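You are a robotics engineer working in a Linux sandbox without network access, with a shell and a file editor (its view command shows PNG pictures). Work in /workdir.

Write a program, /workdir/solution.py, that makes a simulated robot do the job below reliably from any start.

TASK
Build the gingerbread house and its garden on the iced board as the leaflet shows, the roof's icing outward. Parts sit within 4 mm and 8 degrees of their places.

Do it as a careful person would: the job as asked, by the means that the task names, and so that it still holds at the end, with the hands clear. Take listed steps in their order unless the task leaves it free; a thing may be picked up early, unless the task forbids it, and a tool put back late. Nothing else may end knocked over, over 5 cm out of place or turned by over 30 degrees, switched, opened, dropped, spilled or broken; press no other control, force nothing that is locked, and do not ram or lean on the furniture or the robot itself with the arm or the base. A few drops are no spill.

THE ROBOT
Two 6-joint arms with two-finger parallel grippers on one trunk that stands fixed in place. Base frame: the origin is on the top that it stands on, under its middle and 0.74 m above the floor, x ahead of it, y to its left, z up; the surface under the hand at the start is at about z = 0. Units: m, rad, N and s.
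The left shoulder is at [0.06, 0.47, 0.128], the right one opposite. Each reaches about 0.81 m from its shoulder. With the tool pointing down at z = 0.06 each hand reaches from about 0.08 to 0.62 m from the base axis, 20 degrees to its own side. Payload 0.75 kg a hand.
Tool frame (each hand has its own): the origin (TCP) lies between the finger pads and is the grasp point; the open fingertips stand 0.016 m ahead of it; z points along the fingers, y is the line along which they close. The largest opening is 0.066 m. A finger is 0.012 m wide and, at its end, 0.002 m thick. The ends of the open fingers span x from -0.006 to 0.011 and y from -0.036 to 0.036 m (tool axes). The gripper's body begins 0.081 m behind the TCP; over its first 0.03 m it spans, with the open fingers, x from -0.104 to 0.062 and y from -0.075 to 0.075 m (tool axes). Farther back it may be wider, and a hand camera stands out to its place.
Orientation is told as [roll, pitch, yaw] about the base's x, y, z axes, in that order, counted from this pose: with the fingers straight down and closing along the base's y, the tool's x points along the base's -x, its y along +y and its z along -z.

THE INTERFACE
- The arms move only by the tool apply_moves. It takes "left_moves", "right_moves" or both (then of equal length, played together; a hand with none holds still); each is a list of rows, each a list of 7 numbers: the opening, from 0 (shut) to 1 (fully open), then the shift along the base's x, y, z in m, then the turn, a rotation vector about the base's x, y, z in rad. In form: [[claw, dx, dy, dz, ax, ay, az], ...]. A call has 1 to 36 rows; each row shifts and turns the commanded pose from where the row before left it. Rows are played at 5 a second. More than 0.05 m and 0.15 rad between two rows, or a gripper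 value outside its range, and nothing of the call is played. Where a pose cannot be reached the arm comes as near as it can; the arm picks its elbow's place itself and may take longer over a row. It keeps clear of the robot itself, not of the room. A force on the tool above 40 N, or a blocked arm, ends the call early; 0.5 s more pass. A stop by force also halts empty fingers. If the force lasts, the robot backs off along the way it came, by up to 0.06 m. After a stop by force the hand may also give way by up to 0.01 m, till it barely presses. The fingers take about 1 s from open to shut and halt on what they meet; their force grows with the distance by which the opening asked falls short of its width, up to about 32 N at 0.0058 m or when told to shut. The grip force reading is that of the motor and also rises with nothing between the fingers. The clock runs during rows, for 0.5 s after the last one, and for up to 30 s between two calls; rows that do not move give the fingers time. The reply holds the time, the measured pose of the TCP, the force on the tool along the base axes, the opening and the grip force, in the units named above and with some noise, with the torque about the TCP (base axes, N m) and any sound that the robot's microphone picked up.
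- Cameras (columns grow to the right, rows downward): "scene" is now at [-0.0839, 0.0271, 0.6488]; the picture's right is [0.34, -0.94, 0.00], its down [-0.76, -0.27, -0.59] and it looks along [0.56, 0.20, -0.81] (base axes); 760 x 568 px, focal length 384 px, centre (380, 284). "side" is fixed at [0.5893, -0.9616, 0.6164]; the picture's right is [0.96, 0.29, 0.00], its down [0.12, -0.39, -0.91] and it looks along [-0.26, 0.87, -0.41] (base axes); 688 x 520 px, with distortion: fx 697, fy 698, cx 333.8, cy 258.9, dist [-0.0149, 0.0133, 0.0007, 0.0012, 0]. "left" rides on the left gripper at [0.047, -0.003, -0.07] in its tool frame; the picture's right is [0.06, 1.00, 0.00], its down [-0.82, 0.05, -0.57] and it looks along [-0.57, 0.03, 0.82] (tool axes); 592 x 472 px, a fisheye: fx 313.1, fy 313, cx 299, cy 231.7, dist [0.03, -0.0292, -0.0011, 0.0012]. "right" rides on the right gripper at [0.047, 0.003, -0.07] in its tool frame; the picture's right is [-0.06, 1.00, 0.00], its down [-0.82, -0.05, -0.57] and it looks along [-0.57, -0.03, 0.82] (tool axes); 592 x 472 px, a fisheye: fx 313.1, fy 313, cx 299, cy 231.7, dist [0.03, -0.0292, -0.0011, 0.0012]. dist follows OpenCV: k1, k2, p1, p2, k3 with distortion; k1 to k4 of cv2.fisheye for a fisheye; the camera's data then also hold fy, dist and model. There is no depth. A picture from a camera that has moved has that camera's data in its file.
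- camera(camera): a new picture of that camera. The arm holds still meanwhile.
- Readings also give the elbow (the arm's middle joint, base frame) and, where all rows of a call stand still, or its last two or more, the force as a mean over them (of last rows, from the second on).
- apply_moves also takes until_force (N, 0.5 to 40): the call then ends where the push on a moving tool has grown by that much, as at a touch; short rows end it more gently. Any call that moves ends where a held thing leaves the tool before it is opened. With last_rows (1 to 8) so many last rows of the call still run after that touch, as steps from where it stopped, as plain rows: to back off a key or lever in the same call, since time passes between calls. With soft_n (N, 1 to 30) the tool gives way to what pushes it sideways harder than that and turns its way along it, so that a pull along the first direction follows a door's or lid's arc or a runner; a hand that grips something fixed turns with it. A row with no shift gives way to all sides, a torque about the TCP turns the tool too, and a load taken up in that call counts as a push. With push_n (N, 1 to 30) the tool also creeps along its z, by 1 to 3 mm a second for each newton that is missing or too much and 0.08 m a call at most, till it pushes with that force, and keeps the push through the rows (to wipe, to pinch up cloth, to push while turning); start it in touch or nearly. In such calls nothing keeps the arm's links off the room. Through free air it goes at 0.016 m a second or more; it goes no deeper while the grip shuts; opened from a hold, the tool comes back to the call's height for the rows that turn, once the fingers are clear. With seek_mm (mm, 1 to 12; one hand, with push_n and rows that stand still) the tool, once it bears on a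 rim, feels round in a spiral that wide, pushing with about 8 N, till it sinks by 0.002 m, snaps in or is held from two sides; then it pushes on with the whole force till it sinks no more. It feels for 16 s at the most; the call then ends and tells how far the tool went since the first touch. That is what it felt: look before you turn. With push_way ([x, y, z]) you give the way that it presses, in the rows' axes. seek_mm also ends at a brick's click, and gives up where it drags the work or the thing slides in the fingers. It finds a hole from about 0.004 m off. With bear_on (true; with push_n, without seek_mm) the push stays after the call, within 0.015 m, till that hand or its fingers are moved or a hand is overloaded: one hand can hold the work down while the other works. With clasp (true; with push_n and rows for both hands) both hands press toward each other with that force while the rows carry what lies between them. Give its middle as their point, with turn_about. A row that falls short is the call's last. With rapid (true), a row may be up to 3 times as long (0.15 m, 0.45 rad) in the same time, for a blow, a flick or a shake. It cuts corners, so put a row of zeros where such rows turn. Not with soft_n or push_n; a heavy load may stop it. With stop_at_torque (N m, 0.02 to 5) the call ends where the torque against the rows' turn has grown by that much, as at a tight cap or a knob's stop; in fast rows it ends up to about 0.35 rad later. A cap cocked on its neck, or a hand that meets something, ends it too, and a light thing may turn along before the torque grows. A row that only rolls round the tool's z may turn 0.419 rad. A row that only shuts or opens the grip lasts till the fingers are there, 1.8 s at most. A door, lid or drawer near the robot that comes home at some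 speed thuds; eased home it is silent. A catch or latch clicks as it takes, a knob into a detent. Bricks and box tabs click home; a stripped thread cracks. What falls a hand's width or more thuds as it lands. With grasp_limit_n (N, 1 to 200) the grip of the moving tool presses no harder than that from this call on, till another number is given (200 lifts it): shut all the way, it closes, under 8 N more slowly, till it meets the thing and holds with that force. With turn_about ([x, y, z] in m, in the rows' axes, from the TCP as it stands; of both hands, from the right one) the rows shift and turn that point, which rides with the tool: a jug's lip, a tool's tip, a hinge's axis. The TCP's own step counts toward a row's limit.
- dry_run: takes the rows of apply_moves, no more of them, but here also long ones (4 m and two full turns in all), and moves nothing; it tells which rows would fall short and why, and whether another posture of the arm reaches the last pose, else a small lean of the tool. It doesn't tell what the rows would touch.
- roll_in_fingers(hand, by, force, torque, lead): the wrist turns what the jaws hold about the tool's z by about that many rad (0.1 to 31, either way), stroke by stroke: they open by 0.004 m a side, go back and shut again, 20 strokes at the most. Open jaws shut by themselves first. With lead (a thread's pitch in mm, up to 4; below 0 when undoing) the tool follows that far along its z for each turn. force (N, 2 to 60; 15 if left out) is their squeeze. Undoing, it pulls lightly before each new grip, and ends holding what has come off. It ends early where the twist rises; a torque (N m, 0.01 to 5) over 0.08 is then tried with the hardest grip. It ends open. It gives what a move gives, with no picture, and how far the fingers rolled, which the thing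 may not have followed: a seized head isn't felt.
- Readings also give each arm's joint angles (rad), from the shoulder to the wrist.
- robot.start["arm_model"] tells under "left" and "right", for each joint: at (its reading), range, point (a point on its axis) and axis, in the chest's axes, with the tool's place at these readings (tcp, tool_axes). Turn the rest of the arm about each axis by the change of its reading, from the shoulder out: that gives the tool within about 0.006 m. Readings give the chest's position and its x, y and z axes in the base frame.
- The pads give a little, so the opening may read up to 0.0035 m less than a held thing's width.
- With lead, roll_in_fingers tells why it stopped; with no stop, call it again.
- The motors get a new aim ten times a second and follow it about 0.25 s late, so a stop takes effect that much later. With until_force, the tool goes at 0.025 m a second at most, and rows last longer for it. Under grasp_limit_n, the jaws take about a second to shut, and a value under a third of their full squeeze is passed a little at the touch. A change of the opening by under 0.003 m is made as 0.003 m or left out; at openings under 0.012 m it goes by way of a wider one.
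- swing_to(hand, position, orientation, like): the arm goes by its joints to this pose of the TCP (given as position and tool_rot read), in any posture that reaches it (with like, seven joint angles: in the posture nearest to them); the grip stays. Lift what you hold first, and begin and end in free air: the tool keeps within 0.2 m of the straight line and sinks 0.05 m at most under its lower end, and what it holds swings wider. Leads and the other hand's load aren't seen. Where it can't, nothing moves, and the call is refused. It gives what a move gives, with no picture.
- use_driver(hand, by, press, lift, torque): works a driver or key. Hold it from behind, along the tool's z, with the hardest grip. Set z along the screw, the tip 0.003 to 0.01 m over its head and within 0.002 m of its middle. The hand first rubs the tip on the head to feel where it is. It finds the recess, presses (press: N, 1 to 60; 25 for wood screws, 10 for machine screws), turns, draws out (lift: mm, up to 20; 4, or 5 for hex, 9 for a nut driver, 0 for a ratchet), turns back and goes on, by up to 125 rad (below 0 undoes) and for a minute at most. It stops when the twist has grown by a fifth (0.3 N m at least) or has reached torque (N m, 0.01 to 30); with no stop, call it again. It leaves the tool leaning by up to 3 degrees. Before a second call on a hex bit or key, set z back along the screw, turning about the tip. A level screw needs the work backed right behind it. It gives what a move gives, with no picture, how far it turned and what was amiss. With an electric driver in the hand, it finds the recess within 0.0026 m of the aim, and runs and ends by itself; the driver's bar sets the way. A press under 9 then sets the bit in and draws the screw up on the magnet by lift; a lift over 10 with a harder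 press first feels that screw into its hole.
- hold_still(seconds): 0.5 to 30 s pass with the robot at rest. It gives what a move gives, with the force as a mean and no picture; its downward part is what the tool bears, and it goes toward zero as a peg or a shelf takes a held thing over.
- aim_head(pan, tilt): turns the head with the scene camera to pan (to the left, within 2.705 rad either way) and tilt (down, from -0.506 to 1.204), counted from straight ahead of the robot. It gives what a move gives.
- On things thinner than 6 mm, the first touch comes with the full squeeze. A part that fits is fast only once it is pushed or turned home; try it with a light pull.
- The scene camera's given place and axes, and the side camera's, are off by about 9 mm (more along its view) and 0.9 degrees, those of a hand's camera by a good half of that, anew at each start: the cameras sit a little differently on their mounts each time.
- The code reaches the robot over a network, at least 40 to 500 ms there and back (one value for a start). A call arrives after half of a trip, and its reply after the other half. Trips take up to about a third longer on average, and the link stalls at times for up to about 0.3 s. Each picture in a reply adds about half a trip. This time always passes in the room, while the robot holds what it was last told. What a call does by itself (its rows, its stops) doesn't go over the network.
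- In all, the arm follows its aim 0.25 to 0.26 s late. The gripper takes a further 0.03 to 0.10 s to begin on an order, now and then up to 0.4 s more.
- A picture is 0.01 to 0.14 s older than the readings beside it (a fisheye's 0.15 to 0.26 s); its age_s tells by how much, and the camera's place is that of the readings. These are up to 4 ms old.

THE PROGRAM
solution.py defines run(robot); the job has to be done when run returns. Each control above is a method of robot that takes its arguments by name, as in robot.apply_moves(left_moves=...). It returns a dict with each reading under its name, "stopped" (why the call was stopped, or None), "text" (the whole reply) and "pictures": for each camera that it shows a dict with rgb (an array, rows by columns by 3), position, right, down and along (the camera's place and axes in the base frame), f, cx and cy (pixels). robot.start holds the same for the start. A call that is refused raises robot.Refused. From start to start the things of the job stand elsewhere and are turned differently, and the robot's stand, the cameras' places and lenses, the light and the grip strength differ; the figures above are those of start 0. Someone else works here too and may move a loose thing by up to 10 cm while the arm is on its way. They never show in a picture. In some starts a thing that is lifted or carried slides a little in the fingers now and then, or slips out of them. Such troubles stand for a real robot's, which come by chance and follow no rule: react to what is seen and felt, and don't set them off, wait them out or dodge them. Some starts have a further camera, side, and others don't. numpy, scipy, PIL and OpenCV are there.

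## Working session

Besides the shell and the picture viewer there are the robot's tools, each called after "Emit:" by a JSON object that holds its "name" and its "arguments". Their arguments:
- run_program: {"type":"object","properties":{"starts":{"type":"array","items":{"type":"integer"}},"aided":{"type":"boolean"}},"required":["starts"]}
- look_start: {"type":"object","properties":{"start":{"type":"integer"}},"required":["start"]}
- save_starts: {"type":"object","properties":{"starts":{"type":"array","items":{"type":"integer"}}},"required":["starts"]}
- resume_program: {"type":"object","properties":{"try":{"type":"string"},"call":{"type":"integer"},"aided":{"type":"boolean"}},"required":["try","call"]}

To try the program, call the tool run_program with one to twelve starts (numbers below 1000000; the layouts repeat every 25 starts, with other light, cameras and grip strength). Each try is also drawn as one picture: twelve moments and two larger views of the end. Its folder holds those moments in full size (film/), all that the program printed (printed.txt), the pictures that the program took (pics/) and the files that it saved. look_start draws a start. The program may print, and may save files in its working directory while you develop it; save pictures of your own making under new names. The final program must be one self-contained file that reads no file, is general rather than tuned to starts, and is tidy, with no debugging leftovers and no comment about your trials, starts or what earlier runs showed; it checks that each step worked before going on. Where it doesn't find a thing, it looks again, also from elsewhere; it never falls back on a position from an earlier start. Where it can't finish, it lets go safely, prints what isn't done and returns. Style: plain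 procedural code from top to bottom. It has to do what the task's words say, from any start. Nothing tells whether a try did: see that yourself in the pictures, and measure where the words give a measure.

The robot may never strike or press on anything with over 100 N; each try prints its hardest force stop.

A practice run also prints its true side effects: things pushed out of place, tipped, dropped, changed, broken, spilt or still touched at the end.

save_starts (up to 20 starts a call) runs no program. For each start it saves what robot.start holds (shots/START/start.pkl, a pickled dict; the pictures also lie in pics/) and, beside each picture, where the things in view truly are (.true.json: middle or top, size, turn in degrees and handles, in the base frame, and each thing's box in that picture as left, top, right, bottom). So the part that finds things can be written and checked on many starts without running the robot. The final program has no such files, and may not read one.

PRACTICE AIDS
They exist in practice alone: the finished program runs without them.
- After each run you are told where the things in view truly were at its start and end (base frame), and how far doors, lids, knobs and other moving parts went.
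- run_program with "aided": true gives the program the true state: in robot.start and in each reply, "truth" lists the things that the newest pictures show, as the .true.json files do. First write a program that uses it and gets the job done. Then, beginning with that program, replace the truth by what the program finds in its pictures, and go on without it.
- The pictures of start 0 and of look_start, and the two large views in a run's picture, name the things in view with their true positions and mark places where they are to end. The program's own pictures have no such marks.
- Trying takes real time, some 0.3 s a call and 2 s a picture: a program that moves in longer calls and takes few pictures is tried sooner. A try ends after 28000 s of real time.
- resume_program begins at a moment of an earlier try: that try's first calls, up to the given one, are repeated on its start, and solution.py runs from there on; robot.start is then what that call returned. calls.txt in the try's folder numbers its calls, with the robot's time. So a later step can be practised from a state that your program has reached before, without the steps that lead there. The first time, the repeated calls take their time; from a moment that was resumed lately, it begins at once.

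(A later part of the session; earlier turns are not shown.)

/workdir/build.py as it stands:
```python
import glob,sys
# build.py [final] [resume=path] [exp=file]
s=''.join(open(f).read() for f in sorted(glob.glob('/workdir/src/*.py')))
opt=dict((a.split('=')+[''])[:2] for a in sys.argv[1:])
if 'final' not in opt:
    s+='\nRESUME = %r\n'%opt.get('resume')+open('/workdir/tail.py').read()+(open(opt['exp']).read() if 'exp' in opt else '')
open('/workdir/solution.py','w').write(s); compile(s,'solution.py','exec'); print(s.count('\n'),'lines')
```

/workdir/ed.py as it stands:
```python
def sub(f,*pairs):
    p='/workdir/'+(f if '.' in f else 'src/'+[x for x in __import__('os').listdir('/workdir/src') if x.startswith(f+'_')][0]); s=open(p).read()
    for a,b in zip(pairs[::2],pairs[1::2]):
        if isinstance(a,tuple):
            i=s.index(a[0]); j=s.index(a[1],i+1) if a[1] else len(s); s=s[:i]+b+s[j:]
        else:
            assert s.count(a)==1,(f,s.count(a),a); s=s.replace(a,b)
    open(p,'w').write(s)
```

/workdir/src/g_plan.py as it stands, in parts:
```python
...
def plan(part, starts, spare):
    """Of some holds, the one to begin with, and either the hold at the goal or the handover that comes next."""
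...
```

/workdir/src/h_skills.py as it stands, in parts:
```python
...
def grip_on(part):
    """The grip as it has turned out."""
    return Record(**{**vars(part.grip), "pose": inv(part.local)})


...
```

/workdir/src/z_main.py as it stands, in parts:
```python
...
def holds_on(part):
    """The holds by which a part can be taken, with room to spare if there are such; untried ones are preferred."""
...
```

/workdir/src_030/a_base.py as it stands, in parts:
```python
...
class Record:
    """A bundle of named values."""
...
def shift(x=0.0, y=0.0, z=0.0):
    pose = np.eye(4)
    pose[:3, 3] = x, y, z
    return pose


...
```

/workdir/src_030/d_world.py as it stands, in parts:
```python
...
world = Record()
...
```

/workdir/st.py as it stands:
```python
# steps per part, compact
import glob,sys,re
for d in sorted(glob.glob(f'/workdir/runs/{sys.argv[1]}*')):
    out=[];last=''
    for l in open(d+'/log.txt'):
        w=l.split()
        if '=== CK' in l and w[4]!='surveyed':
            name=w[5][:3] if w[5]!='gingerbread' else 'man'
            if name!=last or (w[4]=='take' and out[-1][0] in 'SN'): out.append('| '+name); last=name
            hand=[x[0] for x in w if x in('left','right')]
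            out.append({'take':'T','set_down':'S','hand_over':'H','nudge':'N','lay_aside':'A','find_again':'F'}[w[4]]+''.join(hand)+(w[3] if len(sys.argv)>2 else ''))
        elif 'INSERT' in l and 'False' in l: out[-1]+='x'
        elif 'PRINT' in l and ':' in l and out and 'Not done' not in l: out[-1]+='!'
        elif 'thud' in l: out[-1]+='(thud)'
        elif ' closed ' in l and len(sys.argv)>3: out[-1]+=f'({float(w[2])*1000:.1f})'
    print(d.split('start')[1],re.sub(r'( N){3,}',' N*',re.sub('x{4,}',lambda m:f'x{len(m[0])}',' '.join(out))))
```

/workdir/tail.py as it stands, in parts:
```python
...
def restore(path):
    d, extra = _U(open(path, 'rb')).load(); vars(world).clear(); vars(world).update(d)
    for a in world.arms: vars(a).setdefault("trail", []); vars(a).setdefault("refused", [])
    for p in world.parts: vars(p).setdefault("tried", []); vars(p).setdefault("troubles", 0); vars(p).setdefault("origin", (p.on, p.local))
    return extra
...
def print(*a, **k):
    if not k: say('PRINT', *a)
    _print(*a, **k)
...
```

```bash
cd /workdir && cat src/f_look.py src/d_world.py
```

```text
# ---------------------------------------------------------------- looking around

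def viewpoints(arm, point, distances, steepest=0.25, coming=()):
    """Postures with room around them from which the camera looks at a point, between its fingers."""
    tree, found = scenery_for(arm, coming), []
    for _ in range(2500):
        way = unit(RANDOM.standard_normal(3))
        way[2] = -abs(way[2])
        if way[2] > -steepest:
            continue
        eye = from_axes(RANDOM.standard_normal(3), way, point - way * RANDOM.uniform(*distances))
        q = reach(arm, eye @ turn("x", -18 * DEG) @ inv(arm.camera.local))
        if q is not None and abs(q[3]) < 1.4 and room(arm, [q], WIDEST, tree)[0] > 0.028:
            found.append(q)
            if len(found) == 40:
                break
    return found


def view_worth(arm, q, things):
    """How much a picture from a posture would add to what is known of a part, and of its place on a second thing."""
    view, tool = Record(**vars(arm.lens)), forward(arm.name, q)
    view.pose = tool @ arm.camera.local
    mask_hands(view, tool, WIDEST)
    part, noise, worth = things[0], 0, 0
    for thing in things:
        (edges, own), pose = figure(thing), where(thing)
        slope = contour(view, edges, pose, in_the_way(thing) + [(a, pose @ b, c, d) for a, b, c, d in own]).slope
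        information = slope.T @ slope * 300 / (60 + len(slope)) + inv(spread(8, 8))
        noise += carried(inv(where(part)) @ pose, inv(information) + blur_of(view, thing))
        worth += 3 * np.log(min(len(slope) + 1, 60 if thing is part else 150))
    prior = doubt(part, things[1] if things[1:] else arm.camera) + part.leeway / 25
    return worth - 2 * is_edge_on(view, part) - np.linalg.slogdet(inv(inv(prior) + inv(noise)) + spread(0.25, 0.4))[1]


def look(arm, *things):
    """Take a picture and learn from it; tells for each of the things whether it shows."""
    view = photograph(arm)
    return [sight(view, thing) for thing in things]


def watch(arm, things, coming=(), views=1):
    """Bring a free hand's camera to where it sees things well, and look, till each has shown in so many views."""
    middle = middle_of(things[0])
    options = viewpoints(arm, middle, (0.13, 0.25), 0.1, coming)
    options += viewpoints(arm, middle, (0.25, 0.42), 0.1, coming)[:20]
    if room(arm, [arm.q], WIDEST, scenery_for(arm, coming))[0] > 0.025 and arm.opening == WIDEST:
        options.append(arm.q)
    seen = np.zeros(len(things), int)
    for _ in range(views + 3):
        if not options or seen.min() >= views:
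            break
        best = max(options, key=lambda q: view_worth(arm, q, things) - 0.3 * norm(q - arm.q))
        with suppress(NoWay):
            if best is not arm.q:
                travel(arm, best, WIDEST)
            seen += look(arm, *things[::-1])[::-1]
        options = [q for q in options if apart(forward(arm.name, q), forward(arm.name, best))[0] > 0.05]
    return seen > 0


def nearest_arm(part):
    """The free hand that is nearest to a part."""
    return min(world.arms, key=lambda arm: (bool(load_of(arm)), norm(SHOULDER[arm.name] - middle_of(part))))


def look_down(point):
    """A picture of a spot on the table from high above, by the nearer free hand that can take one."""
    for arm in sorted(world.arms, key=lambda arm: norm(SHOULDER[arm.name][:2] - point[:2])):
        options = [] if load_of(arm) else viewpoints(arm, np.r_[point[:2], 0], (0.33, 0.42), 0.85)
        options.sort(key=lambda q: norm(q - arm.q) + 4 * (forward(arm.name, q) @ arm.camera.local)[2, 2])
        for q in options[:3]:
            with suppress(NoWay):
                travel(arm, q, WIDEST)
                return photograph(arm)
    return None


def spots_around(point, step):
    return [point[:2] + step * np.array(way) for way in ((0, 0), (0, 0), (0, 1), (0, -1), (1, 0), (-1, 0))]


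def find_fixture(thing, near):
    """Find the board, the rack or the tray, looking from one place after another."""
    headings = heading(thing.local) + np.arange(-25, 26) * 3 * DEG if is_found(thing) else np.arange(120) * 3 * DEG
    for spot in spots_around(near, 0.11):
        view = look_down(spot)
        if view:
            sight_fingers(view)
            if discover(view, thing, spot, 0.15, headings, 120):
                return view
    raise Trouble(f"the {thing.name} can't be found")


def sight_fixtures(view):
    for thing in (world.board, world.rack, world.tray):
        if is_found(thing):
            sight(view, thing)


def calibrate(views):
    """Learn the errors of the joints and the cameras' mounts from pictures taken in very different postures."""
    for arm, things in zip(world.arms, ((world.board, world.rack), (world.tray, world.board))):
        taken = [arm.q]
        for k in range(6):
            options = viewpoints(arm, where(things[k % 2])[:3, 3], (0.28, 0.42), 0.55)
            if options:
                taken.append(max(options, key=lambda q: min(norm((q - done) * (2, 2, 2, 1, 1, 0.4)) for done in taken)))
                travel(arm, taken[-1], (WIDEST, 0.04, WIDEST)[k % 3])
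                views.append(photograph(arm))
                sight_fingers(views[-1])
                sight_fixtures(views[-1])
        travel(arm, arm.home, WIDEST)
    world.covariance = world.first_covariance.copy()
    for view in views:
        recall(view)
        sight_fingers(view)
        sight_fixtures(view)


def recall(view):
    """Bring the arms' model to where they stood for a view."""
    for arm, reading in zip(world.arms, view.readings):
        note_joints(arm, reading)
    view.pose = where(view.arm.camera)
    mask_hands(view, where(view.arm), view.gap)


def is_lollipop(part):
    return part.shape in LOLLIPOPS.values()


def is_screened(part, eye, points):
    """Whether another thing is between the eye and any of some points."""
    return any(hits(shape, place, eye, points, False).any() for shape, place, _, _ in in_the_way(part))


def spot_lollipop(view, part, share):
    """Search a view for a lollipop that rests on something, with its collar and its ball in sight."""
    results = []
    for pose in lying_lollipops(view, part.shape.cue):
        collar, ball = apply(pose, np.outer((0.011, 0.057), UP))
        rests = all(end[2] < 0.016 or is_screened(part, end, [end - 0.016 * UP]) for end in (collar, ball))
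        if rests and not is_screened(part, view.pose[:3, 3], [collar, ball]):
            results.append(fit(view, part.shape.edges, pose, 2 * LYING + shakiness(view, pose)))
    result = max(results, key=lambda each: each.count * each.share, default=None)
    if not (result and is_good(result, 20, share)):
        return False
    put(part, None, result.pose, 4 * LYING, LYING)
    absorb(view, part, result)
    return True


def fallen_poses(view, part, spot):
    """Poses in which a part may have come to rest near a spot: lying anyhow, or toppled across its slot."""
    poses = []
    for level, lean in product((0, 0.02), [90] if part.shape is STICK else range(-60, 121, 15)):
        resting = turn("x", lean * DEG) @ shift(*-part.shape.surface.mean(0))
        resting = shift(z=level - apply(resting, part.shape.surface)[:, 2].min()) @ resting
        headings = np.arange(0, 360, 6) * DEG if lean > 60 else heading(where(part)) + np.arange(-12, 13, 6) * DEG
        if level or lean > 60:
            places = search([view], moved_edges(resting, part.shape.edges), spot, 0.12, headings)
            poses += [place @ resting for place in places[:3]]
    return poses


def has_room(part, pose):
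    """Whether a part could be at a pose without running into the other things."""
    points = apply(pose, part.shape.surface)
    others = [apply(where(other), other.shape.surface) for other in world.parts if other is not part and not other.lost]
    taken = (cKDTree(np.vstack(others)).query(points)[0] < 0.0025) | (points[:, 2] < -0.004)
    for fixture in (world.board, world.rack, world.tray):
        taken |= (abs(apply(inv(where(fixture)), points)) < fixture.shape.surface.max(0) - 0.003).all(1)
    return taken.mean() < 0.2


def spot_fallen(view, part, spot):
    """Search a view for a part that has fallen near a spot."""
    (edges, own), unsure = figure(part), spread(4, 5, part.shape.surface.mean(0))
    results = [fit(view, edges, pose, unsure + shakiness(view, pose), in_the_way(part), own)
               for pose in fallen_poses(view, part, spot)]
    results = [each for each in results if is_good(each, 30) and has_room(part, each.pose)]
    if results:
        result = max(results, key=lambda each: each.count * each.share ** 2)
        put(part, None, result.pose, unsure, unsure / 6)
        absorb(view, part, result)
    return bool(results)


def put_out_of_sight(part):
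    """Keep only a part's last place and heading, below the table, where it is in nothing's way."""
    put(part, None, shift(*middle_of(part)[:2], -1) @ turn("z", heading(where(part))), LYING)


def find_loose(part):
    """Find a part that lies somewhere, looking from one place after another, and make sure of it from nearer by."""
    near, before = middle_of(part)[:2], (part.on, part.local, part.leeway)
    everywhere = sorted(product((0.17, 0.42), (-0.2, 0.0, 0.2, 0.4)), key=lambda spot: norm(near - spot))
    for spot in spots_around(near, 0.05)[1:] + list(np.array(everywhere)):
        put_out_of_sight(part)
        view = look_down(spot)
        if view and (spot_lollipop(view, part, 0.5) if is_lollipop(part) else spot_fallen(view, part, spot)):
            part.lost = not watch(nearest_arm(part), [part], views=2)[0]
        if not part.lost:
            return
        put(part, *before)


def find_side_wall(views):
    """Measure where the table meets the wall behind the rack, by the step in colour along that line."""
    first = max(0.56, apply(where(world.rack), RACK.surface)[:, 1].max() + 0.01)
    lines_y = np.arange(first, 0.85, 0.002)
    points = box(np.arange(100, 560, 6), lines_y / MM, [0]).reshape(-1, len(lines_y), 3)
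    total, weight = np.zeros(len(lines_y)), np.full(len(lines_y), 2)
    for view in views:
        spots = pixels(view, points)
        shown = in_frame(view, spots) & (sample(view.hidden, spots, 0) == 0)
        for part in stock(world.rack):
            shown[shown] = ~hits(part.shape, where(part), view.pose[:3, 3], points[shown], False)
        slopes = gaussian_filter1d(np.log(sample(view.rgb, spots) + 12), 1.5, axis=1, order=1)
        steps = np.ma.median(np.ma.array(slopes, mask=~np.dstack([shown] * 3)), 0).filled(0)
        enough = shown.sum(0) >= 20
        total += enough * norm(steps - gaussian_filter1d(steps, 6, axis=0), axis=1)
        weight += enough
    strength = total / weight
    world.side_wall = lines_y[strength.argmax()] + 0.006 if strength.max() > 0.008 else max(world.side_wall, first)


def survey():
    """Find everything, with the hands kept high until the arms' errors are known."""
    for arm in world.arms[::-1]:
        travel(arm, arm.home, WIDEST)
    views = [find_fixture(thing, near) for thing, near in
             ((world.board, (0.27, 0.18)), (world.rack, (0.33, 0.46)), (world.tray, (0.3, -0.12)))]
    calibrate(views)
    for part, view in product(world.parts[-2:], views[::-1]):
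        recall(view)
        if part.lost:
            part.lost = not spot_lollipop(view, part, 0.75)
        else:
            sight(view, part)
    for near in ((0.56, 0.15), (0.6, -0.3)):
        leaflet_pose = search(views, LEAFLET.edges, np.array(near), 0.15, np.arange(-108, -70, 3) * DEG)[0]
        add_thing("leaflet", LEAFLET, None, leaflet_pose, NUDGE)
    set_gap(world.arms[0], WIDEST, 1)
    find_side_wall(views)
    for part in world.parts[-2:]:
        if part.lost:
            find_loose(part)
    world.floor = 0.0


# ---------------------------------------------------------------- what is known about the room
# Things form a tree: each has a pose (local) on another thing or on the table.  One Kalman filter holds the
# errors of all these poses together with the errors of the arms' joint readings.

world = Record()
FLEX = spread(0.8, 0.25, (0, 0, -0.1))              # how far a hand strays from where its joints put it
NUDGE = spread((2, 2, 0.01), (0.01, 0.01, 1))       # how far a touch shifts a thing that stands on the table
ANYWHERE = spread((50, 50, 0.3), (0.05, 0.05, 20))
IN_SLOT = spread((0.7, 0.4, 0.2), (1, 0.1, 0.3))    # how a part may stand in a slot
LYING = spread((1.5, 2, 2), (3, 3, 0.01), (0, 0, 0.04))


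def add_thing(name, shape=None, on=None, local=None, covariance=ANYWHERE, **more):
    first = len(world.covariance)
    world.covariance = block_diag(world.covariance, covariance)
    world.things.append(Record(name=name, shape=shape, on=on, local=local, leeway=covariance,
                               rows=slice(first, first + 6), **more))
    return world.things[-1]


def where(thing):
    return thing.local if thing.on is None else where(thing.on) @ thing.local


def middle_of(thing):
    return apply(where(thing), thing.shape.surface.mean(0))


def is_found(thing):
    return thing.local is not None and (thing.on is None or is_found(thing.on))


def solids(but=()):
    return [thing for thing in world.things if thing.shape and is_found(thing) and thing not in but]


def load_of(arm):
    return next((thing for thing in solids() if thing.on is arm), None)


def put(thing, on, local, covariance, leeway=None):
    """Begin anew with what is known about a thing; its leeway is how it may move there unnoticed."""
    thing.on, thing.local, thing.leeway = on, local, covariance if leeway is None else leeway
    world.covariance[thing.rows] = world.covariance[:, thing.rows] = 0
    loosen(thing, covariance)


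def loosen(thing, covariance):
    world.covariance[thing.rows, thing.rows] += covariance


def influence(thing):
    """How each error shifts and turns the thing, in the base frame."""
    matrix = np.zeros((6, len(world.covariance))) if thing.on is None else influence(thing.on)
    matrix[:, thing.rows] = getattr(thing, "axes", adjoint(where(thing)))
    return matrix


def relative(thing, other):
    """How each error shifts and turns the thing as seen from the other, in the thing's frame."""
    return adjoint(inv(where(thing))) @ (influence(thing) - influence(other))


def doubt(thing, other):
    rows = relative(thing, other)
    return rows @ world.covariance @ rows.T


def shakiness(view, pose):
    """How far a pose that is worked out from a view may be off, for what isn't known of the camera's place."""
    rows = adjoint(inv(pose)) @ influence(view.arm.camera)
    return rows @ world.covariance @ rows.T


def pose_arm(arm):
    """Work out an arm's joint angles and pose from its reading."""
    arm.q = arm.reading + arm.offsets
    arm.on.local = forward(arm.name, arm.q)
    nudged = [forward(arm.name, arm.q + 1e-6 * joint) @ inv(arm.on.local) for joint in np.eye(6)]
    arm.on.axes = np.array([(*pose[:3, 3], pose[2, 1], pose[0, 2], pose[1, 0]) for pose in nudged]).T / 1e-6


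def note_joints(arm, reading):
    """Take in a new reading; the farther the hand has gone, the less is known of its flex."""
    distance, angle = apart(forward(arm.name, arm.reading), forward(arm.name, reading))
    way = (distance + 0.15 * angle) / 0.2
    kept = np.exp(-way / 2 - way ** 2)
    world.covariance[arm.rows] *= kept
    world.covariance[:, arm.rows] *= kept
    loosen(arm, (1 - kept ** 2) * FLEX)
    arm.local, arm.reading = from_vector(kept * to_vector(arm.local)), reading
    pose_arm(arm)


def tool_reading(reply, hand):
    pose = shift(*reply[hand + "_position"])
    pose[:3, :3] = Rotation.from_euler("xyz", reply[hand + "_tool_rot"]).as_matrix()
    return pose @ DOWN


def joint_reading(reply, hand):
    rough = np.array(reply[hand + "_joint angles"])[[0, 1, 3, 4, 5, 6]] * JOINT_SIGN[hand]
    fine = inverse(hand, tool_reading(reply, hand), rough)
    return rough if fine is None else fine


def correct(errors):
    for thing in world.things:
        if thing.local is not None:
            thing.local = thing.local @ from_vector(errors[thing.rows])
    for arm in world.arms:
        arm.offsets = arm.offsets + errors[arm.on.rows]
        pose_arm(arm)


def blur_of(view, thing):
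    """The error that is left in a fit however many outlines it has; most of it is in the distance."""
    middle = thing.shape.surface.mean(0) if thing.shape else np.zeros(3)
    single = thing in world.parts
    depth = np.r_[apply(inv(where(thing)), view.pose[:3, 3]) - middle, 0, 0, 0] * (0.012 if single else 0.003)
    return spread(0.1, 0.3 if single else 0.1, middle) * (9 if stock(thing) else 1) + np.outer(depth, depth)


def surprise(view, thing, result):
    """How far a fit lies from what was expected, in squared standard deviations."""
    pull = result.information @ to_vector(inv(where(thing)) @ result.pose) + result.pull
    expected = doubt(thing, view.arm.camera) + blur_of(view, thing)
    return pull @ np.linalg.solve(result.information @ expected @ result.information + result.information
                                  + 1e-3 * inv(expected), pull)


def absorb(view, thing, result):
    """Correct all that is known by a fit."""
    camera, total = view.arm.camera, np.zeros(len(world.covariance))
    seen = inv(view.pose) @ result.pose
    for _ in range(3):
        rows = relative(thing, camera)
        expected = rows @ world.covariance @ rows.T + blur_of(view, thing)
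        gain = world.covariance @ rows.T @ inv(np.eye(6) + result.information @ expected)
        miss = to_vector(inv(where(thing)) @ where(camera) @ seen) + rows @ total
        step = gain @ (result.information @ miss + result.pull) - total
        correct(step)
        total += step
    world.covariance -= gain @ result.information @ rows @ world.covariance
    world.covariance = (world.covariance + world.covariance.T) / 2
    view.pose = where(camera)


# ---------------------------------------------------------------- seeing things

def stock(thing):
    """The parts that stand in the rack or the tray."""
    return [part for part in world.parts if part.on is thing and not part.lost and thing is not world.board]


def figure(thing):
    """The edges by which a thing is known, and those of its own bodies that may hide them."""
    edges = np.vstack([thing.shape.edges] + [moved_edges(part.local, part.shape.edges) for part in stock(thing)])
    own = [(part.shape, part.local, 0, True) for part in stock(thing) if not part.shape.round]
    if thing in world.parts and not thing.shape.round:
        return edges, [(thing.shape, np.eye(4), 0, True)]
    return edges, own + [(thing.shape, np.eye(4), 0, False)] * bool(own)


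def in_the_way(thing):
    """The bodies that may hide a thing's edges, or lie behind them in the same colour."""
    return [(other.shape, where(other), 3 * (other in world.parts),
             other.shape.cue == thing.shape.cue and other in world.parts)
            for other in solids([thing] + stock(thing)) if other.shape.outline is not None]


def mask_hands(view, tool, gap):
    """Hide what the camera's own fingers and the other arm take up in a view."""
    other = view.arm.other
    view.hidden = np.zeros_like(view.hidden)
    view.hidden[425:] = 1
    for side in (1, -1):
        cover(view, apply(tool, finger(FINGER, gap, side)))
        cover(view, apply(where(other), finger(FINGER, other.gap, side)))
    for sides in HAND_BOXES:
        cover(view, apply(where(other), box(*sides)))
    elbow, wrist, _ = links(other.name, other.q)
    cover(view, apply(elbow, box((-35, 35), (-40, 40), (0, 320))))
    cover(view, apply(wrist, box((-35, 35), (-35, 35), (-20, 50))))


def photograph(arm):
    view = make_view(world.robot.camera(camera=arm.name)["pictures"][arm.name])
    note_joints(arm, inverse(arm.name, view.pose @ inv(arm.mount), arm.reading))
    view.arm, view.readings, view.gap = arm, [each.reading for each in world.arms], arm.gap
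    view.pose = where(arm.camera)
    mask_hands(view, where(arm), arm.gap)
    arm.view = view
    return view


def is_good(result, count=25, share=0.5):
    return result.count >= count and result.share >= share


def is_edge_on(view, thing):
    """Whether a view shows a part too nearly along its face to tell where it has moved to."""
    if thing not in world.parts or thing.shape.round:
        return thing.on is view.arm
    return abs(unit(apply(inv(where(thing)), view.pose[:3, 3]) - thing.shape.surface.mean(0))[1]) < 0.2


def sight(view, thing):
    """Look for a thing in a view where it should be, or moved within its leeway, and learn from it.

    It counts as moved only if it fits clearly better so."""
    (edges, own), edge_on = figure(thing), is_edge_on(view, thing)
    count, clear = 20 if thing in world.parts else 45, 0.72 if stock(thing) or thing.shape is STICK else 0.82
    expected = 2 * (doubt(thing, view.arm.camera) + blur_of(view, thing))
    results = []
    for slack in (0,) if edge_on else (0.05, 1, 1, 4):
        result = fit(view, edges, where(thing), expected + slack * thing.leeway, in_the_way(thing), own)
        if is_good(result, count, 0.73 * clear):
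            result.moved = surprise(view, thing, result) > 20
            if not result.moved or result.share > 0.9 * clear and not edge_on:
                results.append(result)
                if result.share > clear and not result.moved:
                    break
    if not results:
        return False
    result = max(results, key=lambda each: each.count * each.share / (1.3 if each.moved else 1))
    if result.moved:
        loosen(thing, 4 * thing.leeway)
    absorb(view, thing, result)
    return True


def sight_fingers(view):
    """Learn from the fingers' edges how the camera sits on its hand."""
    arm, rows = view.arm, []
    eye = arm.camera.local[:3, 3]
    for side, (a, b, outward) in product((1, -1), FINGER_LINES):
        a, b = finger(np.array([a, b]) * MM, view.gap, side)
        normal = unit(np.cross(b - a, eye - a))
        normal *= np.sign(normal @ np.multiply(outward, (1, side, 1)))
        rows.append(mark_rows(spaced(a / MM, b / MM, 1.2), normal, "dark", unit(eye - a)))
    bare = Record(**{**vars(view), "hidden": np.zeros_like(view.hidden)})
    result = fit(bare, np.vstack(rows), where(arm), 2 * (doubt(arm, arm.camera) + blur_of(view, arm)))
    if is_good(result, 60, 0.5):
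        absorb(view, arm, result)
    mask_hands(view, where(arm), view.gap)


def discover(view, thing, around, span, headings, count):
    """Search a view for a thing that stands on the table."""
    edges, own = figure(thing)
    results = [fit(view, edges, pose, spread(4, (0.1, 0.1, 2)) + shakiness(view, pose), in_the_way(thing), own)
               for pose in search([view], edges, around, span, headings)]
    result = max(results, key=lambda each: each.count * each.share)
    if not is_good(result, count, 0.6):
        return False
    put(thing, None, levelled(result.pose), ANYWHERE, NUDGE)
    absorb(view, thing, result)
    return True
```

```bash
cd /workdir && python3 - <<'E'
from ed import sub
sub('h','''        half = part.entry / 2
        heights = (part.entry + 0.003, *np.linspace(part.entry - 0.007, half + 0.003, 3), half - 0.008, half / 2 - 0.004)
        return [[shift(z=height) @ goal for height in heights]]
''','''        half = part.entry / 2
        hanging = np.linspace(part.entry - 0.007, half + 0.003, 3)
        return [[shift(z=height) @ goal for height in (part.entry + 0.003, *hanging, half - 0.008, half / 2 - 0.004)]]
''')
E
awk 'length>120{print FILENAME": "FNR}' src/*.py; python3 build.py; cat dv.py; cat > t10.py <<'E'
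from dv import *
import time
restore('runs/030_start7306/ck/519.pkl'); part=world.parts[12]
print(part.on.name, part.troubles)
t=time.time()
if part.on in world.arms: r=plan(part,[Record(arm=part.on,grip=grip_on(part),cost=0)],.02)
else: r=plan(part,holds_on(part),.1)
print(time.time()-t, r[0].arm.name, r[1] and (r[1].cost,r[1].q), r[2] and (r[2].cost, r[2].grip.pose))
E
python3 t10.py
```

```text
2350 lines
# load src + dev tail offline
import glob,pickle,json,sys,os
import numpy as np
RESUME=None
for _f in sorted(glob.glob('/workdir/src/*.py'))+['/workdir/tail.py']: exec(compile(open(_f).read().replace('share=found.mean())','share=found.mean(), outline=outline, misfit=misfit, found=found, swell=swell)'),_f,'exec'))
DEV.log=sys.stdout; print=_print
from PIL import Image
def rd(n): return glob.glob(f'/workdir/runs/{n}' if '_' in str(n) else f'/workdir/runs/{int(n):03d}_*')[0]
def calls(n): return sorted(int(os.path.basename(f)[:-4]) for f in glob.glob(rd(n)+'/st/*.pkl'))
def picfile(n,call):
    f=f'{rd(n)}/st/{call}.png'
    return f if os.path.exists(f) else [f for f in sorted(glob.glob(rd(n)+'/pics/*t.png')) if '/000_' not in f][calls(n).index(call)]
def load(n,call):
    v=restore(f'{rd(n)}/st/{call}.pkl')
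    v.rgb=np.asarray(Image.open(picfile(n,call)).convert('RGB'),np.float32)
    mask_hands(v,where(v.arm),v.gap); return v
def bgr(v,g=0.8): return (255*(np.clip(v.rgb[:,:,::-1],0,255)/255.)**g).astype(np.uint8)
def tile(ims,cols,path='/workdir/v/a.png'):
    h=max(i.shape[0] for i in ims); w=max(i.shape[1] for i in ims)
    ims=[cv2.copyMakeBorder(i,0,h-i.shape[0],0,w-i.shape[1],cv2.BORDER_CONSTANT) for i in ims]
    while len(ims)%cols: ims.append(ims[0]*0)
    cv2.imwrite(path,np.vstack([np.hstack(ims[i:i+cols]) for i in range(0,len(ims),cols)]))
def draw(v,fits,k=2,crop=None):
    im=bgr(v); im[v.hidden>0]=im[v.hidden>0]//4*3+np.uint8([30,0,0]); im=cv2.resize(im,None,fx=k,fy=k,interpolation=cv2.INTER_CUBIC)
    for f in fits:
        if not hasattr(f,'outline'): continue
        for s,ok in zip(f.outline.spots,f.found): cv2.circle(im,tuple(np.int32((s+.5)*k*4-2)),4,(255,255,0) if ok else (255,0,255),-1,cv2.LINE_AA,2)
    if crop: im=im[int(crop[1]*k):int(crop[3]*k),int(crop[0]*k):int(crop[2]*k)]
    cv2.putText(im,str(v.call),(5,22),0,0.7,(0,255,255),2)
    return im
class Fake:
    def __init__(s,n): s.start=pickle.load(open(f'/workdir/shots/{n}/start.pkl','rb'))
    def swing_to(s,**k): pass
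    Refused=KeyError

def survey_views(n,last):
    vs=[load(n,c) for c in calls(n) if c<=last]
    restore(f'{rd(n)}/st/{vs[-1].call}.pkl')
    for v in vs: v.arm=world.arms[v.arm.name=='right']; recall(v)
    return vs
tray 10
6.3374738693237305 right None (np.float64(0.512056855331998), array([[-1. ,  0. ,  0.3, -0. ],
       [ 0. ,  1. ,  0. ,  0. ],
       [-0.3,  0. , -1. ,  0. ],
       [ 0. ,  0. ,  0. ,  1. ]]))
```

```bash
cd /workdir && (timeout 550 python3 tp.py 6 13 23 0 > tpa.txt & timeout 550 python3 tp.py 24 14 21 5 > tpb.txt; wait); cat tpa.txt tpb.txt
```

```text
6 [ 241.  242. -179.] L00 L00 L00 L00 L00 L00 L21 L10 RLRL01 L01 L12 L01 RLRL04 L32 RL00 52s
13 [173. 163.  93.] L11 L00 L00 L00 L00 L00 L21 R10 RLRL02 R01 L11 R11 L11 RL00 L21 31s
23 [193. 172.  90.] L00 L00 L00 L00 L00 L00 L11 R10 L11 L01 L11 L01 L11 RL00 L21 26s
0 [227. 148.  93.] L00 L00 L00 L00 L00 L00 L21 R10 L22 R01 L22 L11 L11 L21 RL00 27s
24 [266. 199. -87.] L11 L00 L00 L00 L00 L00 L11 L11 R11 L01 L12 L01 L11 LR00 L33 32s
14 [313. 172. -88.] L00 L00 L00 L00 L00 L00 L21 L11 R11 L12 R12 L11 R11 X0/50 RL00 54s
21 [283. 221. -90.] L20 L00 L00 L00 L00 L00 L11 L11 R11 L11 L12 L01 L11 R21 LRL00 33s
5 [303. 161. -86.] L00 L00 L00 L00 L00 L00 L32 L11 R10 L01 R11 L11 R11 RL00 RL00 27s
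```

Emit:
{"name": "run_program", "arguments": {"starts": [8314,8206]}}

```text
start 8314: the program ran to its end; ended at 1616 s after 684 calls; force stops 0; side effects: none; picture: runs/031_start8314/film.png
truly, at the start (base frame, m): iced house board middle [0.313, 0.172, 0.008], turned -88.0 degrees; gingerbread side wall middle [0.263, 0.468, 0.048], turned -103.0 degrees; gingerbread roof panel middle [0.341, 0.45, 0.05], turned -103.0 degrees; gingerbread door gable middle [0.419, 0.432, 0.07], turned -103.0 degrees; lower tree half middle [0.356, -0.086, 0.042], turned -94.0 degrees; pointed tree half middle [0.401, -0.09, 0.051], turned -94.0 degrees; gingerbread side wall middle [0.302, 0.459, 0.048], turned -103.0 degrees; gingerbread roof panel middle [0.38, 0.441, 0.05], turned -103.0 degrees; gingerbread window gable middle [0.458, 0.423, 0.07], turned -103.0 degrees; lower tree half middle [0.35, -0.17, 0.042], turned -94.0 degrees; pointed tree half middle [0.395, -0.173, 0.051], turned -94.0 degrees; gingerbread man middle [0.311, -0.081, 0.047], turned -94.0 degrees; gingerbread fence middle [0.305, -0.161, 0.034], turned -94.0 degrees; lollipop middle [0.465, 0.215, 0.009], turned 94.0 degrees; lollipop middle [0.162, -0.114, 0.009], turned -51.0 degrees; striped candy stick middle [0.258, -0.121, 0.03], turned -94.0 degrees
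truly, at the end (base frame, m): iced house board middle [0.313, 0.172, 0.008], turned -88.0 degrees; gingerbread side wall middle [0.343, 0.215, 0.048], turned -178.0 degrees; gingerbread roof panel middle [0.343, 0.205, 0.114], turned -178.0 degrees; gingerbread door gable middle [0.301, 0.17, 0.078], turned 92.0 degrees; lower tree half middle [0.329, 0.279, 0.037], turned -88.0 degrees; pointed tree half middle [0.33, 0.279, 0.054], turned 2.0 degrees; gingerbread side wall middle [0.346, 0.129, 0.048], turned 2.0 degrees; gingerbread roof panel middle [0.345, 0.138, 0.114], turned 2.0 degrees; gingerbread window gable middle [0.387, 0.173, 0.078], turned -88.0 degrees; lower tree half middle [0.337, 0.066, 0.037], turned -88.0 degrees; pointed tree half middle [0.336, 0.065, 0.054], turned -178.0 degrees; gingerbread man middle [0.237, 0.227, 0.043], turned -88.0 degrees; gingerbread fence middle [0.239, 0.111, 0.03], turned 92.0 degrees; lollipop middle [0.237, 0.285, 0.043], turned -68.0 degrees; lollipop middle [0.245, 0.048, 0.043], turned -130.0 degrees; striped candy stick middle [0.345, 0.172, 0.149], turned -178.0 degrees
lower tree half: it didn't go in
The house and its garden are built.
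calls 684 real 1418 cpu 191 sim 1616.1

start 8206: the program ran to its end; ended at 1827 s after 811 calls; force stops 0; side effects: none; picture: runs/031_start8206/film.png
truly, at the start (base frame, m): iced house board middle [0.241, 0.242, 0.008], turned -179.0 degrees; gingerbread side wall middle [0.262, 0.487, 0.048], turned -81.0 degrees; gingerbread roof panel middle [0.341, 0.5, 0.05], turned -81.0 degrees; gingerbread door gable middle [0.42, 0.513, 0.07], turned -81.0 degrees; lower tree half middle [0.268, -0.057, 0.042], turned -78.0 degrees; pointed tree half middle [0.311, -0.048, 0.051], turned -78.0 degrees; gingerbread side wall middle [0.301, 0.493, 0.048], turned -81.0 degrees; gingerbread roof panel middle [0.38, 0.506, 0.05], turned -81.0 degrees; gingerbread window gable middle [0.459, 0.519, 0.07], turned -81.0 degrees; lower tree half middle [0.285, -0.139, 0.042], turned -78.0 degrees; pointed tree half middle [0.329, -0.13, 0.051], turned -78.0 degrees; gingerbread man middle [0.223, -0.065, 0.047], turned -78.0 degrees; gingerbread fence middle [0.24, -0.143, 0.034], turned -78.0 degrees; lollipop middle [0.482, 0.278, 0.009], turned -53.0 degrees; lollipop middle [0.154, 0.052, 0.009], turned -44.0 degrees; striped candy stick middle [0.184, -0.119, 0.03], turned -78.0 degrees
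truly, at the end (base frame, m): iced house board middle [0.241, 0.242, 0.008], turned -179.0 degrees; gingerbread side wall middle [0.285, 0.211, 0.048], turned 92.0 degrees; gingerbread roof panel middle [0.275, 0.21, 0.115], turned 91.0 degrees; gingerbread door gable middle [0.24, 0.253, 0.078], turned 1.0 degrees; lower tree half middle [0.349, 0.225, 0.037], turned -179.0 degrees; pointed tree half middle [0.349, 0.225, 0.054], turned 92.0 degrees; gingerbread side wall middle [0.199, 0.209, 0.048], turned -89.0 degrees; gingerbread roof panel middle [0.208, 0.208, 0.114], turned -89.0 degrees; gingerbread window gable middle [0.242, 0.167, 0.078], turned 2.0 degrees; lower tree half middle [0.134, 0.219, 0.037], turned -177.0 degrees; pointed tree half middle [0.134, 0.219, 0.054], turned -88.0 degrees; gingerbread man middle [0.296, 0.319, 0.043], turned -179.0 degrees; gingerbread fence middle [0.181, 0.315, 0.03], turned -178.0 degrees; lollipop middle [0.355, 0.317, 0.043], turned -34.0 degrees; lollipop middle [0.118, 0.311, 0.043], turned 157.0 degrees; striped candy stick middle [0.241, 0.21, 0.149], turned -89.0 degrees
The house and its garden are built.
calls 811 real 1744 cpu 237 sim 1826.9
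```

```bash
cd /workdir; python3 st.py 031 c; grep -n -B22 -A14 "didn't go in" runs/031_start8314/log.txt | cut -c1-200
```

```text
8206 | sid Tl45 Sl55 | sid Tl80 Sl90 | doo Tl116 Sl128 | win Tl153 Sl163 | roo Tl193 Sl203 | roo Tl222 Sl232 | can Tl256 Sl275 | low Tl296 Sl309 | low Tr333 H343 H363 H384 Sl405 | poi Tl429 Sl441 | poi Tl468 Sl481 | man Tl514 Sl527 | fen Tr553 H563 H585 H606 Sl630 | yel Tr656 H665 Sl687 | red Tl708 H719 H743 Sl768
8314 | sid Tl46 Sl56 | sid Tl80 Sl90 | doo Tl116 Sl126 | win Tl160 Sl172 | roo Tl202 Sl212 | roo Tl232 Sl242 | can Tl264 Sl279 | low Tl299 Sl313x! Sl342 | low Tr366 Sr376 | poi Tl401 Sl413 | poi Tr440 Sr450 | man Tl481 Sl495 | fen Tr520 Sr531 | yel Tr556 Sr569 | red Tl591 H604 H625 Sl647
519-[326]   sight 326r board ok 233/0.96s2 [ 1.5 -1.1 -0.7 -0.1 -0.2  0.1] 
520-[326]   sight 326r lower tree half NO 7/1.00s-1 8/1.00s-1 8/1.00s-1 7/0.88s-1 eye18,-5,23
521-[327] travel right [357.6  97.5 237.2] err [ 0.9  1.5 -2.2 -0.1 -0.1 -0.7] cpu 0.0
522-[328]   sight 328r board ok 180/0.92s1 [ 0.5 -1.2 -0.1 -0.1 -0.   0.1] 
523-[328]   sight 328r lower tree half NO 4/0.67s-1 eye21,1,28
524-[329]    glide l err [-0.2  0.7 -0.6  0.2  0.1 -0.2] F [-7.7, 3.0, -1.2]
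525-[330]   sight 330l board ok 95/0.93s3 [-0.   0.9  0.8  0.2 -0.1  0. ] 
526-[330]   sight 330l lower tree half ok 26/0.62s20 [-1.7 -0.1 -3.6 -0.  -0.3  0.3] eye0,0,11
527-[331]    glide l err [-0.2 -1.3 -0.6 -0.1  0.  -0.1] F [1.7, 0.7, 4.6]
528-[332]   sight 332r board ok 173/0.91s1 [-0.1  0.1  0.1  0.   0.  -0. ] 
529-[332]   sight 332r lower tree half NO 0/0.00s-1 eye18,-2,32
530-[333]    glide l err [ 0.5 -0.4 -0.5 -0.3 -0.   0.1] F [-7.0, 2.7, 0.9]
531-[334]    glide l err [ 0.4 -0.1  0.1 -0.  -0.1  0.2] F [7.4, -3.5, -3.8]
532-[335]    glide l* err [ 0.9  1.   2.3  0.2 -0.2 -0.1] F [2.4, -0.4, 4.3]
533-[336]    glide l* err [-0.1  0.   0.9  0.3  0.  -0.1] F [-7.3, 2.7, 0.4]
534-[337]    glide l* err [-1.1  3.1  2.4  0.  -0.2  0.5] F [8.2, -1.8, 1.2]
535-[338]    glide l* err [ 1.6  3.2  3.7  0.4 -0.3 -0. ] F [8.0, -1.2, 1.9]
536-[339]    glide l* err [ 2.7  3.6  5.9  0.5 -0.6  0.3] F [2.0, -0.3, 10.2]
537-[340]   sight 340r board ok 176/0.92s0 [ 0. -0.  0.  0.  0.  0.] 
538-[340]   sight 340r lower tree half NO 0/0.00s-1 eye22,1,30
539-[341]    glide l* err [ 4.   4.9 11.2  0.7 -1.1  0.5] F [-1.0, 3.7, 23.5]
540-[341] INSERT lower tree half False [ 3.9  4.9  5.2  0.7 -1.1  0.5]
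541:[341] PRINT lower tree half: it didn't go in
542-[342] === CK 342 set_down lower tree half left q [-0.3  0.   2.3 -0.8  0.8 -1.3] t 602
543-[344] travel left [328.8 286.4  73.4] err [ 2.2 -2.4 -1.2  0.3  0.1  0.3] cpu 0.4
544-[345] travel right [245.  192.3 147.5] err [ 3.8 -1.7  2.3  0.6  0.2  0.8] cpu 0.1
545-[346]   sight 346r board ok 190/0.96s3 [ 1.6 -1.  -0.7 -0.1 -0.3  0. ] 
546-[346]   sight 346r lower tree half ok 39/0.93s3 [ 1.2  0.8  2.2  0.3  1.8 -0.1] eye10,-16,14
547-[347] travel right [288.2 142.7 220.6] err [-4.8  0.8 -2.5 -0.1 -0.5 -0.2] cpu 0.1
548-[348]   sight 348r board ok 218/0.88s1 [ 0.5 -1.  -0.3 -0.1 -0.1  0. ] 
549-[348]   sight 348r lower tree half ok 20/1.00s2 [-0.  -0.  -0.1  0.2  0.1 -0.1] eye15,-9,26
550-[349]    glide l err [-1.6 -0.1 -0.1  0.1  0.2 -0.1] F [-7.9, 2.4, -1.0]
551-[350]    glide l err [ 0.9  0.8  0.1  0.2 -0.   0.1] F [-4.9, 2.0, 2.1]
552-[351]   sight 351l board ok 70/0.89s3 [ 0.8  0.9  1.   0.2 -0.2  0. ] 
553-[351]   sight 351l lower tree half NO 29/0.69s23 eye0,0,11
554-[352]    glide l err [-0.  -0.7 -0.2 -0.4 -0.1 -0.1] F [2.1, -0.4, 4.2]
555-[353]   sight 353r board ok 202/0.87s0 [ 0.1 -0.  -0.1  0.  -0.  -0. ] 
```

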